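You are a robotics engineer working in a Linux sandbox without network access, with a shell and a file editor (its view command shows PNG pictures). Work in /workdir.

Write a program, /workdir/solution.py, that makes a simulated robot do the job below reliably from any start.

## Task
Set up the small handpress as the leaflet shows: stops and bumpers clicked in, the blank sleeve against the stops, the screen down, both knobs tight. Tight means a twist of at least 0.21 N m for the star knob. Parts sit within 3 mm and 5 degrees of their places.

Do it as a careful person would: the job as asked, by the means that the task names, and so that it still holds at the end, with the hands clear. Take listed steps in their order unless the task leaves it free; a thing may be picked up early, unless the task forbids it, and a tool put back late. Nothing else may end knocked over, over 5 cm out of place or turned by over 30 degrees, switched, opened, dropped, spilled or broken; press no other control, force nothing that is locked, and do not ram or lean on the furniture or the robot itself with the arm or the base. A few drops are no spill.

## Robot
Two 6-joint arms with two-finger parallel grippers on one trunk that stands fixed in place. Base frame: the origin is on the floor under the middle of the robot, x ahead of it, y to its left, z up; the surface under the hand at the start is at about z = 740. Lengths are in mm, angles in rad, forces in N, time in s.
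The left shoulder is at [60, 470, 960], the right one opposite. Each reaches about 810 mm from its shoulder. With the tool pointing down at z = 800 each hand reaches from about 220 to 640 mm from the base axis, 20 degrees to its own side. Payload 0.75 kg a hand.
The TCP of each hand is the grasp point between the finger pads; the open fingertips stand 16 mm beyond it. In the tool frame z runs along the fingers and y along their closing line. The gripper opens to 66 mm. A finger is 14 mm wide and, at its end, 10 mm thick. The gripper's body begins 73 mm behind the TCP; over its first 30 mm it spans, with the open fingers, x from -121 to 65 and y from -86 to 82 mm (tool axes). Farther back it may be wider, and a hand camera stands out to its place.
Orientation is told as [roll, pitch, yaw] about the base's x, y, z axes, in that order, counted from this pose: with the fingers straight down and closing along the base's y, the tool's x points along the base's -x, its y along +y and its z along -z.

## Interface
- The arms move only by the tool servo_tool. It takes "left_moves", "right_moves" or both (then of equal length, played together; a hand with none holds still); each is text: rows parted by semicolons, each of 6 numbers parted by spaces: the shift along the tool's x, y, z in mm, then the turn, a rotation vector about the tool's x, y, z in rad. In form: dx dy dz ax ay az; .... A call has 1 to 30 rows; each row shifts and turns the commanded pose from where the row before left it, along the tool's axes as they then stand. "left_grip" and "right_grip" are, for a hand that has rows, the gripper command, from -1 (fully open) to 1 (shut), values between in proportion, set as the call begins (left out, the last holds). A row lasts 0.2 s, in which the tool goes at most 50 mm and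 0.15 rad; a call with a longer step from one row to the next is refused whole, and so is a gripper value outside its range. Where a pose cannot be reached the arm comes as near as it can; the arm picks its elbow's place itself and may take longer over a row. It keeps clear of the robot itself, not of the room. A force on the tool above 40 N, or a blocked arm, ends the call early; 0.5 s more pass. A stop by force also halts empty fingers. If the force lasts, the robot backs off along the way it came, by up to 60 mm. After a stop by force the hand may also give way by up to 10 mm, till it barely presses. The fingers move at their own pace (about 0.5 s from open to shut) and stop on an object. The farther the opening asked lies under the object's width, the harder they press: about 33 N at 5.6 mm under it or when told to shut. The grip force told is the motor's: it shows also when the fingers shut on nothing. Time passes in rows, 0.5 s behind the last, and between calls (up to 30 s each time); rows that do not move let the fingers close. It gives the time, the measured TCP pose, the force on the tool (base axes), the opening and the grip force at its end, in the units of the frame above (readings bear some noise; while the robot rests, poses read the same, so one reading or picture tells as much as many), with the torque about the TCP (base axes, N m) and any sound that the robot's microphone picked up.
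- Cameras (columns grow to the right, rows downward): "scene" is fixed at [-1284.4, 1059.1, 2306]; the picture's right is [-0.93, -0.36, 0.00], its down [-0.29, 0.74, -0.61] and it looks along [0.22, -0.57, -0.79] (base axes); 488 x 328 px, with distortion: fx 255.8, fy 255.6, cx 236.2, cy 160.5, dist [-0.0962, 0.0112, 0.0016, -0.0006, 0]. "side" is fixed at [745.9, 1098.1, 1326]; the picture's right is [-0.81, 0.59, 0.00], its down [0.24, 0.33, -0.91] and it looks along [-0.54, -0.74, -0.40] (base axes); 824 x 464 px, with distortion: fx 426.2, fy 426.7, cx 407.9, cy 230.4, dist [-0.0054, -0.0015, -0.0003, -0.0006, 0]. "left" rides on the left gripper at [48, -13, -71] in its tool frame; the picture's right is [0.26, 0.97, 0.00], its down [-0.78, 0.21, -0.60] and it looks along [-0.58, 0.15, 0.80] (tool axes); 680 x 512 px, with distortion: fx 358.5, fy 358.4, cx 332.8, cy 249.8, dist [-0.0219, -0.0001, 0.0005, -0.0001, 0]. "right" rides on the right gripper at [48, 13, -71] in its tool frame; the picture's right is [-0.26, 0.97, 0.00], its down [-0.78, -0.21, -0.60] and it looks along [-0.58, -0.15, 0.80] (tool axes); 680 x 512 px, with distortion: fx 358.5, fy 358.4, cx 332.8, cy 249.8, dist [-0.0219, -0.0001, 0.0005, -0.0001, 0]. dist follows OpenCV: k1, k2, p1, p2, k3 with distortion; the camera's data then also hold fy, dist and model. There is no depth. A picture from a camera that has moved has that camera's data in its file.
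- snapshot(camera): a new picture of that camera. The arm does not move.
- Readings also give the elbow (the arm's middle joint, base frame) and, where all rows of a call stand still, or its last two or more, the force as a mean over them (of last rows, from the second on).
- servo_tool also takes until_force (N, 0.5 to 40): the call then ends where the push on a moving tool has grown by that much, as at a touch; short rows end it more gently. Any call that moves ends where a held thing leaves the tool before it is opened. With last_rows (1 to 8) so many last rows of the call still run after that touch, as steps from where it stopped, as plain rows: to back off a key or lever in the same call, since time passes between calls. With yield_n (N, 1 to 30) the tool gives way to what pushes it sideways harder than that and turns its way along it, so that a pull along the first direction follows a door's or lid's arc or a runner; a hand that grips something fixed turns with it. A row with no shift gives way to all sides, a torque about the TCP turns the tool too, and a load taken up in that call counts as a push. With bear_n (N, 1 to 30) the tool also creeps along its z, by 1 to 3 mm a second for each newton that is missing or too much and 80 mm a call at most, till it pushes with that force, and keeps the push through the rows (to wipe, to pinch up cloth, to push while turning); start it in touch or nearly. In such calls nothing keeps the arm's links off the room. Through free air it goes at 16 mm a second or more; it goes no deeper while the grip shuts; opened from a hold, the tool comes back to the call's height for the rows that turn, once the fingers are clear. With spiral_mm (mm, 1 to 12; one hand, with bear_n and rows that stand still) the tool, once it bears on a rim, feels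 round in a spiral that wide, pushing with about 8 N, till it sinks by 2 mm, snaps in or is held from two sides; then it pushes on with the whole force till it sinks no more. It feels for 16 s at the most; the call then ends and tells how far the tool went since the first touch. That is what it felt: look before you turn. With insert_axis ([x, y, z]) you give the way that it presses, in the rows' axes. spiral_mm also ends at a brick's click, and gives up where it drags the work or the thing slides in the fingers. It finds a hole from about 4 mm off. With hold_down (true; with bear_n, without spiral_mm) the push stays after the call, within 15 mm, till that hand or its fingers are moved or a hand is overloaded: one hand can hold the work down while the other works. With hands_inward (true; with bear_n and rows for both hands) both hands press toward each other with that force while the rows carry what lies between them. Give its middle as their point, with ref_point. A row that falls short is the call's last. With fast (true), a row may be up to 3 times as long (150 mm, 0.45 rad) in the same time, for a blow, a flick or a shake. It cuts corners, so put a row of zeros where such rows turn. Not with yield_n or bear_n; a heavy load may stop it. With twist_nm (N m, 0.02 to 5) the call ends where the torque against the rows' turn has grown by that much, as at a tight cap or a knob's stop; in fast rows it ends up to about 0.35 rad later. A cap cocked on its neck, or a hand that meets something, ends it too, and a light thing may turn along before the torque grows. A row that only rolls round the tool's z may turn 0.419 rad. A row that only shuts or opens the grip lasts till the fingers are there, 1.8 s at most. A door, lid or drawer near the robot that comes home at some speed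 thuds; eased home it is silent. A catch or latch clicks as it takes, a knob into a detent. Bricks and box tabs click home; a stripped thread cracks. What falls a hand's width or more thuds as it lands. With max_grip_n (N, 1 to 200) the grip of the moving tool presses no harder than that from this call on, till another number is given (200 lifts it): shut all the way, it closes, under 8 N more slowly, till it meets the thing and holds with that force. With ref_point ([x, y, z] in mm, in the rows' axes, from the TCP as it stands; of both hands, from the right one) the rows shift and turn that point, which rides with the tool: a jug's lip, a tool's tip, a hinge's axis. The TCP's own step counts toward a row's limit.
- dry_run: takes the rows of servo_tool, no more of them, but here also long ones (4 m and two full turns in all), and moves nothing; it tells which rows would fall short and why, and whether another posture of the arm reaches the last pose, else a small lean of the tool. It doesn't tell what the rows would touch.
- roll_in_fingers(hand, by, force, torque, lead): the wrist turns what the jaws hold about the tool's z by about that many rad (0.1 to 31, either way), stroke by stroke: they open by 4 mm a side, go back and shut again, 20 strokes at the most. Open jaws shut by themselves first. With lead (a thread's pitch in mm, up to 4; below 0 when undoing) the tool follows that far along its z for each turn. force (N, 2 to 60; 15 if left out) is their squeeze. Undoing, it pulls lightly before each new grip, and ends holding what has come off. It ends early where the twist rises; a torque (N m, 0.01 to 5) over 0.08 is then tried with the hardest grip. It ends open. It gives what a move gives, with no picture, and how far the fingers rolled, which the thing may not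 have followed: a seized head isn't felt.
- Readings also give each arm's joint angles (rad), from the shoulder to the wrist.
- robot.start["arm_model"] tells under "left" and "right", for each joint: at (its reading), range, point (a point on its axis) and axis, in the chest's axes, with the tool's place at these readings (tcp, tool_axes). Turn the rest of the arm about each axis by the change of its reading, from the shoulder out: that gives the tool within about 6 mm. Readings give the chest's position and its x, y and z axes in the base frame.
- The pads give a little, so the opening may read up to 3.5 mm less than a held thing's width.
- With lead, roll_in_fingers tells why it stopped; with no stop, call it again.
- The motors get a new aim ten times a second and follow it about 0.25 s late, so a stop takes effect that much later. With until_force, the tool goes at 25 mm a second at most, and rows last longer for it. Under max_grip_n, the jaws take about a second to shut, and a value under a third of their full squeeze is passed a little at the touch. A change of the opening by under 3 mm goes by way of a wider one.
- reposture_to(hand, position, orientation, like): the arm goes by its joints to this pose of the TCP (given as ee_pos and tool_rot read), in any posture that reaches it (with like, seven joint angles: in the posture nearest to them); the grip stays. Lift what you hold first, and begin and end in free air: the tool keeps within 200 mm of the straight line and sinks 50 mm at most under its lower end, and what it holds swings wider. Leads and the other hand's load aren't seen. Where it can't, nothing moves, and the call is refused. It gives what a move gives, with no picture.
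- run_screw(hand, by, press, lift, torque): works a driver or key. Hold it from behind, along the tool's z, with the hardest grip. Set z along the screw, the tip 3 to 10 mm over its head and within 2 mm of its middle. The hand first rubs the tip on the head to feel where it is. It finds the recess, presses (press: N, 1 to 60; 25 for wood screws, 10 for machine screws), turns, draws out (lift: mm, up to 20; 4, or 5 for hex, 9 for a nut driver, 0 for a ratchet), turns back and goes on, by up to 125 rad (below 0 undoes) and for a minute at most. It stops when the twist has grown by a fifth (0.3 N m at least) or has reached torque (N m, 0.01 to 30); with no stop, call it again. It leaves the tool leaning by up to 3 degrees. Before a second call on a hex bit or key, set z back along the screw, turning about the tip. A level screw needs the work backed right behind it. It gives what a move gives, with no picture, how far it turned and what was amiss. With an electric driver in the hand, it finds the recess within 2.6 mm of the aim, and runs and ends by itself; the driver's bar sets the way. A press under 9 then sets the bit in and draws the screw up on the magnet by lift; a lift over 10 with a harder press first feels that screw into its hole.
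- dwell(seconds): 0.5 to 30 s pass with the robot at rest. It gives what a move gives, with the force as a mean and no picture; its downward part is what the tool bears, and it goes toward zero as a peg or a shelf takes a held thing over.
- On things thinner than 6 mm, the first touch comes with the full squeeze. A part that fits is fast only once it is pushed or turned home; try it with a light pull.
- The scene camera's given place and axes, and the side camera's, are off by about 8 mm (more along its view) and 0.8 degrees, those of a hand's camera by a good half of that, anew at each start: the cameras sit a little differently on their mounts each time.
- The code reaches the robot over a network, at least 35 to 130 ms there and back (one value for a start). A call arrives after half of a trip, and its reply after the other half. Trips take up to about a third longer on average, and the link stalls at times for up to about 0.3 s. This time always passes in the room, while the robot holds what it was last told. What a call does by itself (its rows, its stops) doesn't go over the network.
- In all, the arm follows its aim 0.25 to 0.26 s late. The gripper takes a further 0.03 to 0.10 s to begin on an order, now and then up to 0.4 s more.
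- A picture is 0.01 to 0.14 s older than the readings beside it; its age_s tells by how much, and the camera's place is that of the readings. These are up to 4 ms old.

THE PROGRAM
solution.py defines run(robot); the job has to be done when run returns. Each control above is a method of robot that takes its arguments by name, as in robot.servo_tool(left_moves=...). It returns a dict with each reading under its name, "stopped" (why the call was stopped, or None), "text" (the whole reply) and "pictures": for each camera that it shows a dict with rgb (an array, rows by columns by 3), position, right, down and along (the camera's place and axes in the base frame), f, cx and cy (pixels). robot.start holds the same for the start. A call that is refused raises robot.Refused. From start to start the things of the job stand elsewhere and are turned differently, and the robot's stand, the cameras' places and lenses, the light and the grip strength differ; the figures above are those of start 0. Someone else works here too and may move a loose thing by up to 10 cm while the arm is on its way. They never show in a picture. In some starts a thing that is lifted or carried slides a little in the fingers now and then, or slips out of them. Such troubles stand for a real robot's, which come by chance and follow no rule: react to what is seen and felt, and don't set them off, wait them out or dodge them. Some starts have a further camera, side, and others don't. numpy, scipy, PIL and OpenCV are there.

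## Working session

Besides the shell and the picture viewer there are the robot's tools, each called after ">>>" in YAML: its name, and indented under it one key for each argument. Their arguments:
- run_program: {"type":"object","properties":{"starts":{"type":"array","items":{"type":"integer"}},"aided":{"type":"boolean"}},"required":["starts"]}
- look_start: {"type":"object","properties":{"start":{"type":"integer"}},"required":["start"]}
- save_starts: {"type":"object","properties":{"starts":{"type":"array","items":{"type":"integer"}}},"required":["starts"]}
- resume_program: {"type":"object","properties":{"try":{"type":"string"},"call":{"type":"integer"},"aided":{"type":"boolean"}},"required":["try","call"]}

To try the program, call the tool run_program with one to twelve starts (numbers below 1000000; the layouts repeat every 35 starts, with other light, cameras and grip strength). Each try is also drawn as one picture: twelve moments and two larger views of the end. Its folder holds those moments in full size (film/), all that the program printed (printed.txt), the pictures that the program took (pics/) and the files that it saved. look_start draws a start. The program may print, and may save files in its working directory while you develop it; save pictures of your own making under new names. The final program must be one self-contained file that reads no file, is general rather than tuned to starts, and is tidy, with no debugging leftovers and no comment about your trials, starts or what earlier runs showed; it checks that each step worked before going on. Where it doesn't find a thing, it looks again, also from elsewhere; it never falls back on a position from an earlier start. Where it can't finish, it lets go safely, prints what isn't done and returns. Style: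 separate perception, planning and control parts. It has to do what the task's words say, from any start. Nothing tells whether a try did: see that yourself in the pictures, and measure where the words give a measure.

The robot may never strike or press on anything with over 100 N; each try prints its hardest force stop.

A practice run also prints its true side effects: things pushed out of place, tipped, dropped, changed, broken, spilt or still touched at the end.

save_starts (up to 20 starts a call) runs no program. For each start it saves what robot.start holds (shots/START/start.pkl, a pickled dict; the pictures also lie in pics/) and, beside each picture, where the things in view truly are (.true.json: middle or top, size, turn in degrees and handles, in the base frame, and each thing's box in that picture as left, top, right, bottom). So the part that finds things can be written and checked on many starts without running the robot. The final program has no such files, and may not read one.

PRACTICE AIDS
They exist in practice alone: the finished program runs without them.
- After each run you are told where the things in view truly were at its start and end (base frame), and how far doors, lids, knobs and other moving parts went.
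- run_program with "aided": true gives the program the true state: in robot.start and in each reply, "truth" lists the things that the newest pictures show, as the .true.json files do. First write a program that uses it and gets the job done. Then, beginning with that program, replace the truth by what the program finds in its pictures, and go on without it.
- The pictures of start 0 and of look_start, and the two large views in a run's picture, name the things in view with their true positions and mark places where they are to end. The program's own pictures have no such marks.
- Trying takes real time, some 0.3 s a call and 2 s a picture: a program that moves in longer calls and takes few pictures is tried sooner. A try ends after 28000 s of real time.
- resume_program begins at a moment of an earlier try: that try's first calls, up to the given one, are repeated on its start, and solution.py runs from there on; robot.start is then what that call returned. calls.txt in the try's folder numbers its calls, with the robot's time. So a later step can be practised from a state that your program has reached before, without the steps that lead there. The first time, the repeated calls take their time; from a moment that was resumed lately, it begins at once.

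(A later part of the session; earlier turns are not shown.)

```bash
cd /workdir && wc -l src/*.py && cat build.sh ed.py sb.sh lg.sh
```

```text
    32 src/00_head.py
   163 src/10_geometry.py
   108 src/20_shapes.py
    33 src/21_hand.py
   179 src/22_parts.py
   177 src/30_view.py
   174 src/31_calib.py
   151 src/33_find.py
   173 src/35_scene.py
   502 src/40_planning.py
   237 src/50_control.py
   190 src/52_moves.py
   102 src/53_scout.py
   193 src/54_hands.py
   308 src/56_fitting.py
   159 src/60_job.py
  2881 total
#!/bin/bash
cd /workdir
if [ -z "$1" ]; then cat src/*.py > solution.py; else cat src/*.py exp/harness.py exp/lab.py > solution.py; echo "CK=$(python3 -c "import sys;print(repr(sys.argv[1:]))" "${@:2}")" >> solution.py; cat $1 >> solution.py; fi
python3 -m py_compile solution.py && rm -rf __pycache__
import glob
def F(k): return glob.glob('/workdir/src/%s_*.py'%k)[0] if isinstance(k,int) else k
def sub(k,a,b,n=1):
    f=F(k); s=open(f).read()
    if s.count(a)!=n: print('MISS',f,s.count(a),repr(a[:70])); return
    open(f,'w').write(s.replace(a,b))
def between(k,a,b,new):
    f=F(k); s=open(f).read()
    if a not in s or (b and b not in s[s.index(a):]): print('MISS',f,repr(a),repr(b)); return
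    i=s.index(a); j=s.index(b,i) if b else len(s)
    open(f,'w').write(s[:i]+new+s[j:])
# setbacks, pushes and step times of runs
for d in runs/$1_start*; do echo "== $d: $(grep '^END' $d/log.txt | cut -c1-60)"; awk '/^CHECKPOINT/{s=$2} /SETBACK|put back|  push|^tray|^pulled|Error/{print s, $0}' $d/log.txt | sed 's/  */ /g; s/Failure(//; s/\[ /[/g; s/ \]/]/g' | awk '{k=$1 $2 $3 $4 $5 $6; if(k!=p) print; else n++; p=k} END{if(n) print "  (+" n " repeats)"}' | cut -c1-${W:-150}; done
for d in "$@"; do echo == $d; grep -v "^[a-z]* \[.*\] 0\.[0-9]*$" runs/$d/log.txt | grep -v '^    [a-zA-Z^~ ]' | sed 's/  */ /g; s/\[ /[/g; s/ \]/]/g; s/File ".*", //' | cut -c1-${W:-170}; done
```

```bash
cd /workdir && cat src/00_head.py src/10_geometry.py src/21_hand.py src/22_parts.py
```

```text
"""Set up the sleeve handpress in the order of its leaflet.

Parts of this file: geometry and kinematics, models of the things, perception,
planning, control, and the steps of the job. Lengths are in mm, angles in rad,
and poses are 4 x 4 matrices in the base frame unless a name says otherwise.
"""
import contextlib
import copy
import functools
import itertools

import cv2
import numpy as np
from scipy import sparse
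from scipy.sparse.linalg import spsolve
from scipy.spatial import ConvexHull, cKDTree
from scipy.spatial.transform import Rotation

cv2.setNumThreads(1)

HANDS = ("left", "right")
DEG = np.pi / 180
X, Y, Z = np.eye(3)


class Failure(Exception):
    """A step did not work out."""


TROUBLES = (Failure, ValueError, cv2.error)     # the last two come of pictures that show too little


# ----------------------------------------------------------------------------
# Geometry
# ----------------------------------------------------------------------------

def unit(v):
    v = np.asarray(v, float)
    return v / np.maximum(np.linalg.norm(v, axis=-1, keepdims=True), 1e-12)


def wrap(angle):
    return (angle + np.pi) % (2 * np.pi) - np.pi


def rot(vector):
    return cv2.Rodrigues(np.asarray(vector, float))[0]


def rotvec(R):
    return Rotation.from_matrix(R[:3, :3]).as_rotvec()


def pose(p=(0, 0, 0), R=None):
    T = np.eye(4)
    T[:3, 3] = p
    if R is not None:
        T[:3, :3] = R
    return T


def level(x, y, z, yaw=0.0):
    return pose((x, y, z), rot(Z * yaw))


def inverse(T):
    return pose(-T[:3, :3].T @ T[:3, 3], T[:3, :3].T)


def carry(T, points):
    return np.asarray(points, float) @ T[:3, :3].T + T[:3, 3]


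def shifted(T, shift):
    return pose(T[:3, 3] + shift, T[:3, :3])


def turned(T, vector, point):
    """T turned by a rotation vector about a point."""
    R = rot(vector)
    return pose(point + R @ (T[:3, 3] - point), R @ T[:3, :3])


def nudged(T, twist):
    """T shifted by twist[:3] and turned about its own origin by twist[3:]."""
    return pose(T[:3, 3] + twist[:3], rot(twist[3:]) @ T[:3, :3])


def twist_between(A, B):
    return np.r_[B[:3, 3] - A[:3, 3], rotvec(B[:3, :3] @ A[:3, :3].T)]


def yaw_of(T):
    return np.arctan2(T[1, 0] - T[0, 1], T[0, 0] + T[1, 1])


def tilt_of(T):
    return np.arccos(np.clip(T[2, 2], -1, 1))


def gap(A, B):
    return np.linalg.norm(A[:3, 3] - B[:3, 3])


class Convex:
    """A convex solid: the points with normals @ point <= limits."""

    def __init__(self, corners):
        hull = ConvexHull(corners)
        planes = np.unique(np.round(hull.equations, 5), axis=0)
        self.normals, self.limits = planes[:, :3], -planes[:, 3]
        self.corners = hull.points[hull.vertices]

    def distance(self, points):
        """Height of points over the nearest face; below zero inside."""
        return (points @ self.normals.T - self.limits).max(-1)

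    def hides(self, points, eye, grow=-0.2):
        """Which points does the solid cover, seen from the eye?"""
        start = self.normals @ eye - self.limits - grow
        slope = (points - eye) @ self.normals.T
        cross = -start / np.where(np.abs(slope) < 1e-9, 1e-9, slope)
        enter = np.where(slope <= -1e-9, cross, 0).max(1)
        leave = np.where(slope > -1e-9, cross, 1).min(1)
        return enter < leave


# ----------------------------------------------------------------------------
# Kinematics
# ----------------------------------------------------------------------------

class Chain:
    """A six-joint arm whose last three axes meet in the wrist."""

    JOINTS = [0, 1, 3, 4, 5, 6]

    def __init__(self, model, chest):
        T = np.eye(4)
        axes, points = [], []
        for j in self.JOINTS:
            axis, point = np.array(model["axis"][j]), np.array(model["point"][j])
            axes.append(T[:3, :3] @ axis)
            points.append(carry(T, point))
            T = T @ turned(np.eye(4), -unit(axis) * model["at"][j], point)
        self.sign = np.sign(axes[0][2])
        self.shoulder = points[1] + chest
        self.upper = (points[2] - points[1]) * [1, 0, 1]
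        self.forearm = np.linalg.norm(points[4] - points[2])
        self.hand = np.linalg.norm(carry(T, model["tcp"]) - points[4])
        self.low, self.high = np.array(model["range"])[self.JOINTS].T

    def joints(self, q):
        """Axes and points of the joints, and the tool's pose."""
        R, point, axes, points = np.eye(3), self.shoulder, [], []
        links = (0 * Z, self.upper, self.forearm * Z, 0 * Z, 0 * Z, self.hand * Z)
        for angle, axis, link in zip(q, (self.sign * Z, Y, Y, self.sign * Z, Y, self.sign * Z), links):
            axes.append(R @ axis)
            points.append(point)
            R = R @ rot(axis * angle)
            point = point + R @ link
        return np.array(axes), np.array(points), pose(point, R)

    def forward(self, q):
        return self.joints(q)[2]

    def jacobian(self, q, point):
        """Shift of a point that rides with the tool, and its turn, per joint."""
        axes, points, _ = self.joints(q)
        return np.c_[np.cross(axes, point - points), axes].T

    def solve(self, T):
        """Joint angles with the elbow up and the wrist bent down, for one pose or many; NaN out of reach."""
        x, y, z = np.moveaxis(T[..., :3, 3] - self.hand * T[..., :3, 2] - self.shoulder, -1, 0)
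        upper, kink = np.linalg.norm(self.upper), np.arctan2(self.upper[0], self.upper[2])
        cosine = (x * x + y * y + z * z - upper ** 2 - self.forearm ** 2) / (2 * upper * self.forearm)
        bend, waist = np.arccos(np.where(np.abs(cosine) <= 1, cosine, np.nan)), np.arctan2(y, x)
        lift = (np.arctan2(np.hypot(x, y), z) - kink
                - np.arctan2(self.forearm * np.sin(bend), upper + self.forearm * cosine))
        side = np.stack([-np.sin(waist), np.cos(waist), 0 * waist], -1)
        slope = (lift + bend + kink)[..., None]
        along = np.cross(side, Z) * np.sin(slope) + Z * np.cos(slope)
        M = np.stack([np.cross(side, along), side, along], -2) @ T[..., :3, :3]
        return np.stack([self.sign * waist, lift, bend + kink, self.sign * np.arctan2(M[..., 1, 2], M[..., 0, 2]),
                         np.arccos(np.clip(M[..., 2, 2], -1, 1)),
                         self.sign * np.arctan2(M[..., 2, 1], -M[..., 2, 0])], -1)


DOWN = np.diag([-1.0, 1.0, -1.0])


def tool_axes(heading, tilt=0.0, roll=0.0):
    """Fingers down, then tilted toward the heading, then rolled about themselves."""
    return rot(Z * heading) @ rot(-Y * tilt) @ DOWN @ rot(Z * roll)


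def assembly(parts):
    """One shape made of several, each at its pose."""
    whole = Shape(None)
    for shape, T in parts:
        edges = shape.edges @ T[:3, :3].T
        edges[:, 0] += T[:3, 3]
        whole.edges, whole.sharp = np.r_[whole.edges, edges], np.r_[whole.sharp, shape.sharp]
        whole.solids += [Convex(carry(T, solid.corners)) for solid in shape.solids]
    return whole


# A finger, with y counted outward from its pad.
FINGER = [
    Convex([[-2.4, 0, 16.6], [7.7, 0, 17.6], [-2.4, 2, 16.6], [7.7, 2, 17.6], [-14, 2.5, -15], [17, 1.5, -15],
            [-11, 14, -15], [14, 16, -15]]),
    Convex([[-14, 2.5, -15], [17, 1.5, -15], [-11, 14, -15], [14, 16, -15], [-30, 6, -60], [30, 1, -50],
            [-26, 34, -60], [26, 32, -45], [26, 1, -39]]),
    Convex([[26, 1, -39], [26, 42, -39], [28, 1, -50], [28, 56, -50], [34, 4, -62], [34, 56, -62], [34, 4, -75],
            [34, 56, -75], [-30, 6, -60], [-30, 6, -75], [-26, 56, -60], [-26, 56, -75], [14, 42, -39]]),
]
# The body of the right hand; that of the left one is its mirror image.
BODY = [Convex(list(itertools.product(*spans))) for spans in (
    ((-36, 36), (-86, 86), (-103, -73)),        # the rail of the fingers
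    ((-121, -36), (-25, 25), (-115, -73)),      # the bracket
    ((36, 65), (-2, 28), (-105, -68)),          # the camera
    ((-42, 42), (-40, 40), (-225, -103)))]      # the wrist
# Corners of the line that a finger's silhouette follows in its own camera.
FINGER_LINE = np.array([[-20.13, 4.94, -33.4], [-2.27, -0.02, 16.62], [7.69, 0.36, 18.1], [12.19, 11.91, -5.9]])
FINGERTIP = np.array([2.7, 0.0, 16.5])
FULL_OPENING = 66.0
TRUNK = 168.0   # the robot keeps its hands about this far ahead of its middle


TABLE, BED_HEIGHT = 740.0, 30.0
WORKSPACE = np.array([[220.0, -660.0], [780.0, 660.0]])

# Places on the bed, whose frame lies in the middle of its top with x toward the hinge.
RECESS = (-10.0, 25.0)
STOP_HOLES = [(75.0, 58.5), (-95.0, 58.5), (-146.6, 25.0)]
BUMPER_HOLES = [(-154.0, 89.0), (-154.0, -39.0)]
STUDS = [(139.0, 73.0), (139.0, -23.0)]
SLOT = (-60.0, -90.0)
NOTCH = (-10.0, -10.5)
SPARE_SPOTS = [(50.0, -85.0), (-148.0, -88.0)]
SCREEN_SEAT = level(-5, 25, 6)
HINGE_TOP, STUD_TOP, STEM = 6.0, 41.0, 8.0


def bed_shape():
    shape = Shape(8).prism(rectangle(-180, 180, -120, 120), -30, 0, foot=False)
    shape.solids.clear()
    shape.solid(rectangle(-180, 180, -120, 120), -30, -9)
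    for block in ((-180, -136.5, -120, 120), (116.5, 180, -120, 120), (-137, -30, 50.5, 120), (10, 117, 50.5, 120),
                  (-137, -30, -120, -0.5), (10, 117, -120, -0.5), (-31, 11, 71, 120), (-31, 11, -120, -21)):
        shape.solid(rectangle(*block), -10, 0)
    half = np.array([[-126.5, 25.5], [-20, 25.5], [-20, 46], [20, 46], [20, 25.5], [126.5, 25.5]])
    shape.mark(np.r_[half, -half] + RECESS, 0)
    for hole in STOP_HOLES:
        shape.mark(circle(4, hole, 12), 0).mark(circle(7, hole, 12), 0)
    for hole in BUMPER_HOLES:
        shape.mark(circle(5, hole, 12), 0)
    shape.prism(rectangle(-118, -2, -104, -76), 0, 12).mark(rectangle(-108, -12, -94, -86), 12)
    shape.mark(rectangle(122, 163, -50, 100), HINGE_TOP).solid(rectangle(122, 163, -50, 100), 0, HINGE_TOP)
    shape.solid(rectangle(163, 178, -50, 100), 0, 13)
    shape.step = 4
    for stud in STUDS:
        shape.prism(circle(3, stud, 12), HINGE_TOP, STUD_TOP, foot=False)
    return shape


def tray_shape():
    shape = Shape(8).prism(rectangle(-170, 170, -128, 128), -8, 0, foot=False)
    shape.prism(rectangle(-150, 90, 96, 112), 0, 12.5).prism(rectangle(18, 38, -50, 70), 0, 10)
    shape.prism(rectangle(111, 139, -46, 74), 0, 19)
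    for x in (-85, 85):
        shape.prism(rectangle(x - 6, x + 6, -128, -66), 0, 10)
    return shape


def board_shape():
    shape = Shape(8).prism(rectangle(-170, 170, -130, 130), -8, 0, foot=False)
    for x in (-100, 100):
        shape.prism(rectangle(x - 6, x + 6, -120, 120), 0, 10)
    return shape


def screen_shape():
    shape = Shape(8).prism(rectangle(-160, 160, -80, 80), 0, 20).mark(rectangle(-138, 128, -58, 58), 20)
    shape.solids.clear()
    for bar in ((-160, -138, -80, 80), (128, 160, -80, 80), (-139, 129, 58, 80), (-139, 129, -80, -58)):
        shape.solid(rectangle(*bar), 0, 20)
    shape.solid(rectangle(-139, 129, -59, 59), 0, 1)
    return shape.mark(circle(3.8, (144, 48), 10), 20).mark(circle(3.8, (144, -48), 10), 20)


def peg_shape(head, height, stem):
    shape = Shape(3).lathe([(head, 0), (head, height - 0.8), (head - 0.7, height)], (0, 2))
    return shape.lathe([(stem - 0.8, -STEM), (stem, 0.8 - STEM), (stem, 0)], (0, 2), 12)


def knob_shape():
    star = circle(14.6 + 1.74 * np.cos(np.arange(36) * np.pi / 3), count=36)
    return Shape(3).prism(star, 11, 23, core=circle(14.6, count=12)).prism(circle(7.5, count=12), 0, 11)


def jaw_shape():
    shape = Shape(3).prism(rectangle(-15, 21.3, -21, 21), 0, 8).prism(rectangle(17.6, 21.3, -21, 21), -8, 0)
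    return shape.mark(circle(3.4, count=12), 8)


def squeegee_shape():
    handle = [(3.6, 18), (3.6, 70), (3.1, 71.8), (1.8, 73.1), (0.3, 73.6)]
    return Shape(5).lathe(handle, (0,), 12, (42.1, 5.5)).prism(rectangle(-47, 47, -3, 3), 0, 18)


class Kind:
    """A sort of thing, with its shape.

    Fold is how many turns about its z leave it the same (0: any), drop how far over its seat it may be let go,
    and squeeze the hardest grip that it gets. Rests are the tilts, in degrees, at which it can lie. Colour tells
    by lightness, redness and yellowness whether a spot may belong to it, and sure is the merit that a find needs.
    """

    def __init__(self, name, shape, fold=1, drop=0.0, squeeze=200, rests=(0,), colour=None, sure=0.52):
        self.name, self.shape, self.fold, self.drop, self.squeeze = name, shape, fold, drop, squeeze
        self.rests, self.colour, self.sure = np.array(rests) * DEG, colour, sure

    def twins(self, T, count=24):
        """The poses that cannot be told from T."""
        count = self.fold or count
        if not self.fold and abs(T[2, 2]) < 0.98:
            T = T @ level(0, 0, 0, np.arctan2(T[2, 1], T[2, 0]))
        return [T @ level(0, 0, 0, 2 * np.pi * k / count) for k in range(count)]

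    def alike(self, A, B):
        """Are two poses turned in about the same way?"""
        M = A[:3, :3].T @ B[:3, :3]
        if not self.fold:
            return M[2, 2] > 0.88
        return M[2, 2] + (abs if self.fold == 2 else float)(M[0, 0] + M[1, 1]) > 2.75


def is_red(light, red, yellow):
    return red > 0.35


def is_green(light, red, yellow):
    return red < -0.22


def is_black(light, red, yellow):
    return (light < -0.15) & (red < 0.03) & (yellow < -0.02)


def is_white(light, red, yellow):
    return (light > 0.1) & (red < 0.03) & (yellow < -0.02)


BED = Kind("bed", bed_shape(), sure=0.45)
TRAY = Kind("tray", tray_shape(), sure=0.45)
BOARD = Kind("board", board_shape(), fold=2, sure=0.45)
PLATEN = Kind("platen", Shape(8).prism(rectangle(-126, 126, -25, 25), 0, 9), fold=2, drop=1, colour=is_green)
STOP = Kind("stop", peg_shape(11, 5, 3.9), fold=0, drop=4, rests=(0, 48, 180), colour=is_red)
BUMPER = Kind("bumper", peg_shape(10, 6, 4.8), fold=0, drop=4, rests=(0, 57, 180), colour=is_black)
SLEEVE = Kind("sleeve", Shape(8).prism(rectangle(-125, 125, -22, 22), 0, 3, foot=False), fold=2, drop=5, squeeze=12,
              colour=is_white)
SCREEN = Kind("screen", screen_shape())
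JAW = Kind("jaw", jaw_shape(), drop=3, rests=(0, -14, -28, 180))
KNOB = Kind("knob", knob_shape(), fold=0, rests=(0, 54, 180), colour=is_black)
SQUEEGEE = Kind("squeegee", squeegee_shape(), fold=2, sure=0.38)
JAW_ON_STUD = jaw_shape().prism(circle(3, count=16), 8, 15, foot=False)

# What lies about at first, in the order in which it is sought: how many, and how high over the table.
LOW, ANY_HEIGHT = range(0, 19, 3), range(0, 73, 3)
STOCK = [(SCREEN, 1, [18]), (PLATEN, 1, [18]), (SLEEVE, 1, [18]), (SQUEEGEE, 1, [11]), (TRAY, 1, [0]), (BOARD, 1, [0]),
         (KNOB, 2, LOW), (JAW, 2, LOW), (STOP, 3, LOW), (BUMPER, 2, LOW)]

# The leaflet's steps in their order: each part, and its seat in the bed's frame.
LEAFLET = [(PLATEN, level(*RECESS, -9)),
           *[(STOP, level(*hole, 0)) for hole in STOP_HOLES],
           *[(BUMPER, level(*hole, 0)) for hole in BUMPER_HOLES],
           (SLEEVE, level(-10.6, 25.5, 0)),
           (SCREEN, SCREEN_SEAT),
           *[(JAW, level(*stud, 26)) for stud in STUDS],
           *[(KNOB, level(*stud, 34)) for stud in STUDS],
           (SQUEEGEE, level(*SLOT, -6))]


class Thing:
    """One thing on the table or in a hand."""

    def __init__(self, kind, T):
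        self.kind, self.pose = kind, T
        self.seat = None        # its pose in the bed's frame, once it is fitted
        self.home = T[:3, 3]    # where it was at first
        self.fresh = False      # has it just been sought anew, after a doubt?

    @property
    def shape(self):
        return self.kind.shape

    @property
    def place(self):
        return self.pose[:3, 3]

    def carries(self, other):
        """Does another thing lie over this board?"""
        low, high = self.shape.boxes[:, 0].min(0), self.shape.boxes[:, 1].max(0)
        place = carry(inverse(self.pose), other.place)
        return np.all((low[:2] < place[:2]) & (place[:2] < high[:2]))
```

```bash
cd /workdir && cat src/20_shapes.py src/30_view.py src/35_scene.py
```

```text
# ----------------------------------------------------------------------------
# Models of the things
# ----------------------------------------------------------------------------

def rectangle(x0, x1, y0, y1):
    return np.array([[x0, y0], [x1, y0], [x1, y1], [x0, y1]], float)


def circle(radius, centre=(0, 0), count=20):
    angles = np.arange(count) * 2 * np.pi / count
    return np.c_[np.cos(angles), np.sin(angles)] * np.reshape(radius, (-1, 1)) + centre


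def raised(outline, z):
    return np.c_[outline, np.full(len(outline), float(z))]


class Shape:
    """Convex solids, and points on the edges that a camera can see on them."""

    def __init__(self, step):
        self.step = step
        self.solids = []
        self.edges = np.zeros((0, 4, 3))    # point, tangent, normals of the two faces
        self.sharp = np.zeros(0, bool)      # the others show only as a silhouette

    def edge(self, a, b, first, second, sharp=True, count=None):
        count = count or max(1, int(round(np.linalg.norm(b - a) / self.step)))
        rows = [[a + (b - a) * (i + 0.5) / count, unit(b - a), first, second] for i in range(count)]
        self.edges = np.concatenate([self.edges, rows])
        self.sharp = np.r_[self.sharp, [sharp] * count]
        return self

    def mark(self, outline, z, facing=Z):
        """An outline that lies in a face, such as the rim of a hole."""
        points = raised(outline, z)
        for a, b in zip(points, np.roll(points, -1, 0)):
            self.edge(a, b, facing, facing)
        return self

    def solid(self, outline, z0, z1):
        self.solids.append(Convex(np.r_[raised(outline, z0), raised(outline, z1)]))
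        return self

    def prism(self, outline, z0, z1, foot=True, core=None):
        """An upright prism; core is the convex part of an outline that is not convex."""
        low, high = raised(outline, z0), raised(outline, z1)
        sides = unit(np.cross(np.roll(low, -1, 0) - low, Z))
        for i, side in enumerate(sides):
            j = (i + 1) % len(sides)
            self.edge(high[i], high[j], Z, side)
            if foot:
                self.edge(low[i], low[j], -Z, side)
            self.edge(low[j], high[j], side, sides[j], sharp=side @ sides[j] < 0.5)
        return self.solid(outline if core is None else core, z0, z1)

    def lathe(self, profile, sharp, count=20, stretch=(0, 0)):
        """A convex turned part, given by radii and heights from below; sharp lists the rings that stand out.

        Its quarters may be pulled apart by twice the stretch, to make a rounded block.
        """
        spokes = circle(1, count=count) @ rot(Z * np.pi / count)[:2, :2]
        rings = [raised(radius * spokes + np.sign(spokes) * stretch, z) for radius, z in profile]
        faces = [unit(np.cross(np.roll(low, -1, 0) - low, high - low)) for low, high in zip(rings, rings[1:])]
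        faces = [np.tile(-Z, (count, 1)), *faces, np.tile(Z, (count, 1))]
        for k, ring in enumerate(rings):
            for i in range(count):
                j = (i + 1) % count
                self.edge(ring[i], ring[j], faces[k][i], faces[k + 1][i], sharp=k in sharp)
                if k and profile[k][1] - profile[k - 1][1] > 2:
                    self.edge(rings[k - 1][j], ring[j], faces[k][i], faces[k][j], sharp=False)
        self.solids.append(Convex(np.concatenate(rings)))
        return self

    def corners(self):
        return np.concatenate([solid.corners for solid in self.solids])

    def distance(self, points):
        return np.min([solid.distance(points) for solid in self.solids], 0)

    def boxes(self):
        return np.array([(solid.corners.min(0), solid.corners.max(0)) for solid in self.solids])

    def in_the_way(self, points, eye):
        """The solids that may cover some of the points, seen from an eye."""
        low, high = points.min(0), points.max(0)
        sight = eye - (low + high) / 2 + 1e-6
        ends = (self.boxes - (low + high) / 2 + np.array([low - high, high - low]) / 2) / sight
        enter, leave = ends.min(1).max(1), ends.max(1).min(1)
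        return itertools.compress(self.solids, np.maximum(enter, 0) < np.minimum(leave, 1))

    def facing(self, eye):
        """Which edge points are turned toward an eye, given in the shape's frame."""
        sight = unit(eye - self.edges[:, 0])
        first, second = (self.edges[:, 2] * sight).sum(1), (self.edges[:, 3] * sight).sum(1)
        return np.where(self.sharp, np.maximum(first, second) > 0.12, first * second < 0)

    def from_above(self, T, most=75):
        """Points and tangents of the edges that show from above at a pose."""
        eye, tangents = carry(inverse(T), T[:3, 3] + 5000 * Z), self.edges[:, 1] @ T[:3, :3].T
        shown = self.facing(eye) & (np.abs(tangents[:, 2]) < 0.7)
        for solid in self.solids:
            shown &= ~solid.hides(self.edges[:, 0], eye)
        index = np.flatnonzero(shown)[::shown.sum() // most + 1]
        return carry(T, self.edges[index, 0]), tangents[index]


# ----------------------------------------------------------------------------
# Perception: pictures and edges
# ----------------------------------------------------------------------------

BORDER = np.array(list(itertools.product((0, 340, 680), (0, 256, 512))), float)     # pixels round a hand's picture


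def sample(image, pixels):
    """Interpolated values of an image at an array of pixel positions."""
    flat = pixels.reshape(-1, pixels.shape[-2], 2).astype(np.float32)
    values = cv2.remap(image, flat, None, cv2.INTER_LINEAR, borderMode=cv2.BORDER_REPLICATE)
    return values.reshape(pixels.shape[:-1] + image.shape[2:]).astype(np.float32)


def colour_step(difference, mean):
    """Size of a change of colour, relative to the brightness at which it happens."""
    grey = difference.mean(-1)
    tint = difference - grey[..., None]
    return np.sqrt(grey ** 2 + (tint ** 2).sum(-1)) / (mean.mean(-1) + 25)


class View:
    """A picture of a hand camera, with the pose from which it was taken."""

    def __init__(self, eye, picture, q, opening):
        self.eye, self.q, self.opening = eye, q, opening
        self.rgb = np.ascontiguousarray(picture["rgb"][:, :, :3])
        self.K = np.array([[picture["f"], 0, picture["cx"] - 0.5],
                           [0, picture.get("fy", picture["f"]), picture["cy"] - 0.5], [0, 0, 1]])
        self.dist = np.asarray(picture.get("dist", np.zeros(5)), float)
        self.pose = eye.tool(q) @ eye.mount
        self.mask = None

    @property
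    def origin(self):
        return self.pose[:3, 3]

    @property
    def tool(self):
        return self.pose @ inverse(self.eye.mount)

    def pixels(self, local):
        """Pixels of points given in the camera's frame."""
        depth = np.maximum(local[..., 2], 1.0)
        x, y = local[..., 0] / depth, local[..., 1] / depth
        k1, k2, p1, p2, _ = self.dist
        r2 = np.minimum(x * x + y * y, 3.0)
        radial = 1 + r2 * (k1 + k2 * r2)
        u = x * radial + 2 * p1 * x * y + p2 * (r2 + 2 * x * x)
        v = y * radial + p1 * (r2 + 2 * y * y) + 2 * p2 * x * y
        return np.stack([self.K[0, 0] * u + self.K[0, 2], self.K[1, 1] * v + self.K[1, 2]], -1)

    def project(self, points):
        return self.pixels((points - self.origin) @ self.pose[:3, :3])

    def slopes(self, points):
        """Change of each point's pixel with its place (n x 2 x 3)."""
        ahead, behind = self.project(points + 0.05 * np.array([np.eye(3), -np.eye(3)])[:, :, None])
        return np.moveaxis(ahead - behind, 0, -1) * 10

    def rays(self, pixels):
        flat = cv2.undistortPoints(np.asarray(pixels, float).reshape(-1, 1, 2), self.K, self.dist)[:, 0]
        return unit(np.c_[flat, np.ones(len(flat))] @ self.pose[:3, :3].T)

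    def on_plane(self, pixels, z):
        rays = self.rays(pixels)
        return self.origin + rays * ((z - self.origin[2]) / np.minimum(rays[:, 2:], -1e-3))

    def free(self):
        """The pixels that the fingers leave free."""
        if self.mask is None:
            self.mask = np.full(self.rgb.shape[:2], 255, np.uint8)
            to_camera = inverse(self.eye.mount)
            for side, solid in itertools.product((1, -1), FINGER):
                corners = carry(to_camera, (solid.corners + Y * self.opening / 2) * [1, side, 1])
                cuts = [a + (b - a) * (a[2] - 8) / (a[2] - b[2])
                        for a in corners[corners[:, 2] > 8] for b in corners[corners[:, 2] <= 8]]
                hull = cv2.convexHull(self.pixels(np.array([*corners[corners[:, 2] > 8], *cuts])).astype(np.int32))
                cv2.fillConvexPoly(self.mask, hull, 0)
            self.mask = cv2.erode(self.mask, np.ones((5, 5), np.uint8), borderValue=0,
                                  borderType=cv2.BORDER_CONSTANT)
        return self.mask

    def shows(self, points):
        pixels = np.round(self.project(points)).astype(int)
        height, width = self.rgb.shape[:2]
        u, v = np.clip(pixels[..., 0], 0, width - 1), np.clip(pixels[..., 1], 0, height - 1)
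        return (self.free()[v, u] > 0) & ((points - self.origin) @ self.pose[:3, 2] > 20)


class Edges:
    """The edge points of a posed shape that one view shows."""

    def __init__(self, view, shape, T, others=()):
        eye = carry(inverse(T), view.origin)
        points = carry(T, shape.edges[:, 0])
        index = np.flatnonzero(shape.facing(eye) & view.shows(points))
        for other, S in [(shape, T), *others] if len(index) else []:
            back = inverse(S)
            local, eye = carry(back, points), carry(back, view.origin)
            for solid in other.in_the_way(local, eye):
                index = index[~solid.hides(local[index], eye, -0.2 if other is shape else 0.0)]
        self.view, self.index, self.points = view, index, points[index]
        self.pixels = view.project(self.points)
        slopes = view.slopes(self.points)
        self.along = unit(np.einsum("nij,nj->ni", slopes, shape.edges[index, 1] @ T[:3, :3].T))
        self.across = self.along[:, ::-1] * [1, -1]
        self.slopes = np.einsum("ni,nij->nj", self.across, slopes)

    def contrast(self, reach):
        """Offsets across the edges, and how strong an edge the picture has at each."""
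        offsets = np.arange(-reach - 2, reach + 3.0)
        line = self.pixels[:, None] + self.across[:, None] * offsets[:, None]
        left, middle, right = (sample(self.view.rgb, line + k * self.along[:, None]) for k in (-1.5, 0, 1.5))
        mean = (left + middle + right) / 3
        across = colour_step(mean[:, 2:] - mean[:, :-2], mean[:, 1:-1])
        along = colour_step(right - left, mean)[:, 1:-1] / 1.5
        return offsets[1:-1], np.maximum(across - 0.7 * along, 0)

    def search(self, reach):
        """Per point: how many pixels away the likeliest edge lies, and its weight."""
        if not len(self.index):
            return np.zeros(0), np.zeros(0)
        offsets, strength = self.contrast(reach)
        before, at, after = strength[:, :-2], strength[:, 1:-1], strength[:, 2:]
        merit = np.sqrt(at) * (at >= before) * (at >= after) * np.exp(-0.7 * (offsets[1:-1] / reach) ** 2)
        n, k = np.arange(len(merit)), merit.argmax(1)
        a, b, c = before[n, k], at[n, k], after[n, k]
        found = offsets[k + 1] + np.clip(0.5 * (a - c) / np.minimum(a - 2 * b + c, -1e-6), -0.5, 0.5)
        return found, np.clip((b - 0.02) / 0.08, 0, 1) * (merit[n, k] > 0)

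    def support(self):
        """Per point, from 0 to 1: does the picture have an edge right there?"""
        found, weight = self.search(2)
        return weight * np.exp(-0.5 * (found / 0.9) ** 2)

    def rows(self, about):
        """Change of each offset with a twist of the shape about a point."""
        return np.c_[self.slopes, np.cross(self.points - about, self.slopes)]


def robust_solve(rows, found, weight, scale, stiffness, pull):
    """The step x that best meets rows @ x = found and stays near pull, with few false edges heeded."""
    step = np.zeros(rows.shape[1])
    for width in (3 * scale, 1.5 * scale, scale, scale):
        w = weight / (1 + ((rows @ step - found) / width) ** 2) ** 2 / max(1.0, scale) ** 2
        step = np.linalg.solve(rows.T @ (rows * w[:, None]) + stiffness, rows.T @ (w * found) + stiffness @ pull)
    return step


def fit_shape(shape, T, views, slack, others=(), reaches=(6, 4, 2, 2), pinned=(0, 0, 0)):
    """Move a shape onto its edges; slack is how far it may shift and turn per axis, but not along pinned."""
    start, stiffness = T, np.diag(1 / np.asarray(slack, float) ** 2)
    stiffness[:3, :3] += 50 * np.outer(pinned, pinned)
    for reach in reaches:
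        seen = [Edges(view, shape, T, others) for view in views]
        found, weight = np.concatenate([edges.search(reach) for edges in seen], 1)
        rows = np.concatenate([edges.rows(T[:3, 3]) for edges in seen])
        T = nudged(T, robust_solve(rows, found, weight, 0.4 * reach, stiffness, twist_between(T, start)))
    return T


def agreement(shape, T, views, others=()):
    """The share of a shape's edges that the views confirm, and how many points tell so."""
    support = np.concatenate([Edges(view, shape, T, others).support() for view in views])
    return support.sum() / (len(support) + 8), len(support)


def confirmation(shape, T, views, others=()):
    """Like the agreement, but low also where only the edges that run one way are confirmed."""
    seen = [Edges(view, shape, T, others) for view in views]
    support = np.concatenate([edges.support() for edges in seen])
    tangents = np.concatenate([shape.edges[edges.index, 1] for edges in seen])
    shares = [(support[along].sum() + 2) / (along.sum() + 4) for along in np.abs(tangents[:, :2].T) > 0.7]
    return min(support.sum() / (len(support) + 8), 1.5 * min(shares))


# ----------------------------------------------------------------------------
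# Perception: the things on the table
# ----------------------------------------------------------------------------

def fit_in_hand(kind, G, view, rough):
    """The pose of a held thing in the tool's frame, starting from G, and how well the hand's picture confirms it.

    The picture hardly tells a shift along its line of sight; that is inferred where the thing has slid downward.
    """
    own = copy.copy(view)
    own.pose = view.eye.mount
    sight, pivot = unit(FINGERTIP - own.origin), 0.05 if kind.fold else 0.01

    def fitted(start, slack, reaches, penalty):
        T = fit_shape(kind.shape, start, [own], slack, (), reaches, sight)
        return agreement(kind.shape, T, [own])[0] - penalty, T

    first = fitted(G, (2, 2, 2, 0.1, 0.1, 0.2) if rough else (2, 0.3, 2, 0.01, pivot, 0.02), (10, 6, 4, 2, 2), 0.0)
    if first[0] > 0.55 and gap(first[1], G) < 1.5:
        return first[::-1]
    across = unit(np.cross(Y, sight))
    merit, T = max([first] + [
        fitted(shifted(turned(G, angle * Y, FINGERTIP - 4 * Z), way * across), (2, 0.3, 2, 0.01, 0.1, 0.02), (8, 4, 2),
               0.06 + 0.08 * abs(angle) + 0.004 * abs(way))
        for angle in (0, -0.07, 0.07, -0.15, 0.15, -0.35, 0.35, -0.6, 0.6) for way in (0, -3, 3, -6, 6, -10, 10)],
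        key=lambda fit: fit[0])
    down, shift = -view.tool[2, :3], (carry(T @ inverse(G), FINGERTIP) - FINGERTIP) @ across
    slip = shift * (down @ across) / ((down @ across) ** 2 + 0.05)
    if abs(shift) > 1.5 and slip > 2.5:
        merit, T = fitted(shifted(T, min(slip, 7) * (down @ sight) * sight), (2, 0.3, 2, 0.01, 0.05, 0.02), (4, 2), 0)
    return T, merit


class Scene:
    """What is known of the things on the table."""

    def __init__(self):
        self.things = []
        self.bed = None
        self.table, self.tone = TABLE, None     # the table's height, and the middle tones of all on it

    def find_bed(self, relief):
        """Make a first find of the bed. Returns its pose."""
        self.tone = np.median(relief.tones(TABLE + 10).reshape(-1, 3), 0)
        poses = search(BED, relief, [], Ground([], TABLE), self.tone, [0])
        if not poses:
            raise Failure("the bed of the press is not to be seen")
        return level(*poses[0][:3, 3], yaw_of(poses[0]))

    def set_bed(self, T):
        self.bed, self.table = Thing(BED, T), T[2, 3] - BED_HEIGHT
        self.things[:] = [self.bed]

    def take_stock(self, relief, anywhere=False):
        """Seek the things that are not known yet. Returns the kinds of which some are still missing."""
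        for kind, count, rises in STOCK:
            count -= len(self.all(kind))
            if count:
                hints = [level(*carry(platen.pose, side * 97 * Y)[:2], self.table + 8, yaw_of(platen.pose))
                         for platen in self.all(PLATEN) for side in (1, -1) if kind is BOARD]
                rises = ANY_HEIGHT if anywhere and max(rises) else rises
                poses = search(kind, relief, self.things, Ground(self.things, self.table), self.tone, rises, count, hints)
                self.things += [Thing(kind, T) for T in poses]
        return [kind for kind, count, _ in STOCK if len(self.all(kind)) < count]

    def apart_from(self, thing):
        """All things but one, and but those that ride on it."""
        return [other for other in self.things
                if other is not thing and (thing is not self.bed or other.seat is None)]

    def put(self, thing, T):
        """Note where a thing is; the bed and the tray take along what lies on them."""
        if thing is self.bed:
            self.move_bed(level(*T[:3, 3], yaw_of(T)))
        elif thing.kind is TRAY:
            change = level(*T[:2, 3], thing.place[2], yaw_of(T)) @ inverse(thing.pose)
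            for other in list(filter(thing.carries, self.things)):
                other.pose = change @ other.pose
        else:
            thing.pose = T

    def looks(self, thing):
        """The kind of a thing; the bed's takes in the parts that are fitted to it."""
        if thing is not self.bed:
            return thing.kind
        fitted = [(other.shape, other.seat) for other in self.things if other.seat is not None]
        return Kind(BED.name, assembly([(BED.shape, np.eye(4)), *fitted]), sure=BED.sure)

    def recognise(self, thing, views, hints):
        """Try some guesses at where a thing is. Returns whether one of them holds."""
        kind = self.looks(thing)
        if kind is KNOB:
            hints = [T @ level(0, 0, 0, yaw * DEG) for T in hints for yaw in (0, 20, 40)]
        merit, T = max((judge(kind, T, views, self.apart_from(thing)) for T in hints), key=lambda fit: fit[0])
        log("  recognise", thing.kind.name, "%.2f" % merit, twist_between(hints[0], T) * [1, 1, 1, 57, 57, 57])
        if merit > kind.sure:
            self.put(thing, T)
        return merit > kind.sure

    def seek(self, thing, views, low, high, hints):
        """Seek a thing between two corners on the table. Returns whether it is found."""
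        known = self.apart_from(thing)
        relief = Relief(views, np.maximum(low, WORKSPACE[0]), np.minimum(high, WORKSPACE[1]))
        rises = [0] if thing.kind in (BED, TRAY, BOARD) else ANY_HEIGHT
        poses = search(self.looks(thing), relief, known, Ground(known, self.table), self.tone, rises, 1, hints)
        if poses:
            self.put(thing, poses[0])
        return bool(poses)

    def all(self, kind):
        return [thing for thing in self.things if thing.kind is kind]

    def loose(self, kind):
        return [thing for thing in self.all(kind) if thing.seat is None]

    def others(self, thing):
        """The shapes that may hide a thing."""
        return [(other.shape, other.pose) for other in self.things
                if other is not thing and gap(other.pose, thing.pose) < 320]

    def refit(self, thing, views, slack, reaches=(10, 6, 4, 2, 2)):
        """Move a thing onto its edges in some views. Returns how well it then agrees with them."""
        others = self.others(thing)
        thing.pose = fit_shape(thing.shape, thing.pose, views, slack, others, reaches)
        return agreement(thing.shape, thing.pose, views, others)[0]

    def refit_resting(self, thing, views):
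        """Refit a thing that can only have slid or turned on what it lies on. Returns how well it is confirmed."""
        smooth = thing.kind in (STOP, BUMPER) and abs(thing.pose[2, 2]) > 0.98
        self.refit(thing, views, (3, 3, 0.15, 0.003, 0.003, 0.001 if smooth else 0.06))
        return confirmation(thing.shape, thing.pose, views, self.others(thing))

    def move_bed(self, T):
        self.bed.pose = T
        for thing in self.things:
            if thing.seat is not None:
                thing.pose = T @ thing.seat

    def refit_bed(self, views):
        """Find the bed anew in some views, since it slides rather easily. Returns False if they speak against it."""
        bed, before = self.bed, self.bed.pose
        bed.pose = level(*bed.place[:2], self.table + BED_HEIGHT, yaw_of(bed.pose))
        score = self.refit(bed, views, (2.5, 2.5, 0.7, 0.002, 0.002, 0.017), (8, 5, 3, 2))
        log("  bed", twist_between(before, bed.pose) * [1, 1, 1, 57, 57, 57], "%.2f" % score)
        self.move_bed(bed.pose if score > 0.4 else before)
        return score > 0.4 or agreement(bed.shape, before, views, self.others(bed))[1] < 80

    def anchor(self, view):
        """Correct the pose of a view, so that it shows the bed just where that is taken to be."""
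        bed = self.bed
        seen = fit_shape(bed.shape, bed.pose, [view], (1, 1, 1, 0.003, 0.003, 0.004), self.others(bed), (4, 2, 2))
        log("   anchor", twist_between(bed.pose, seen) * [1, 1, 1, 57, 57, 57])
        view.pose = bed.pose @ inverse(seen) @ view.pose

    def find_stud(self, near, views):
        """The foot of the free part of a stud, going by the jaw that sits on it, and how well the views agree."""
        jaw = min(self.all(JAW), key=lambda thing: gap(thing.pose, near))
        others = [pair for pair in self.others(jaw) if pair[0] is not BED.shape]
        fits = [fit_shape(JAW_ON_STUD, shifted(jaw.pose, (x, y, 0)), views, (3, 3, 0.05, 0.005, 0.005, 0.06), others,
                          (10, 6, 4, 2, 2)) for x, y in ((0, 0), *circle(3.5, count=6))]
        score, T = max(((agreement(JAW_ON_STUD, T, views, others)[0], T) for T in fits), key=lambda pair: pair[0])
        log("   stud", twist_between(jaw.pose, T) * [1, 1, 1, 57, 57, 57], "%.2f" % score)
        return carry(T, 8 * Z), score

    def miss(self, thing, seat):
        """The twist from a seat to a thing's pose, along the bed's axes."""
        local = inverse(self.bed.pose) @ thing.pose
        twist = min((twist_between(seat, twin) for twin in thing.kind.twins(local)), key=lambda t: t[3:] @ t[3:])
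        return twist * [1, 1, 1, 1, 1, bool(thing.kind.fold)]

    def settle(self, thing, seat):
        """Note a thing as fitted to the bed."""
        thing.seat, thing.pose = seat, self.bed.pose @ seat
```

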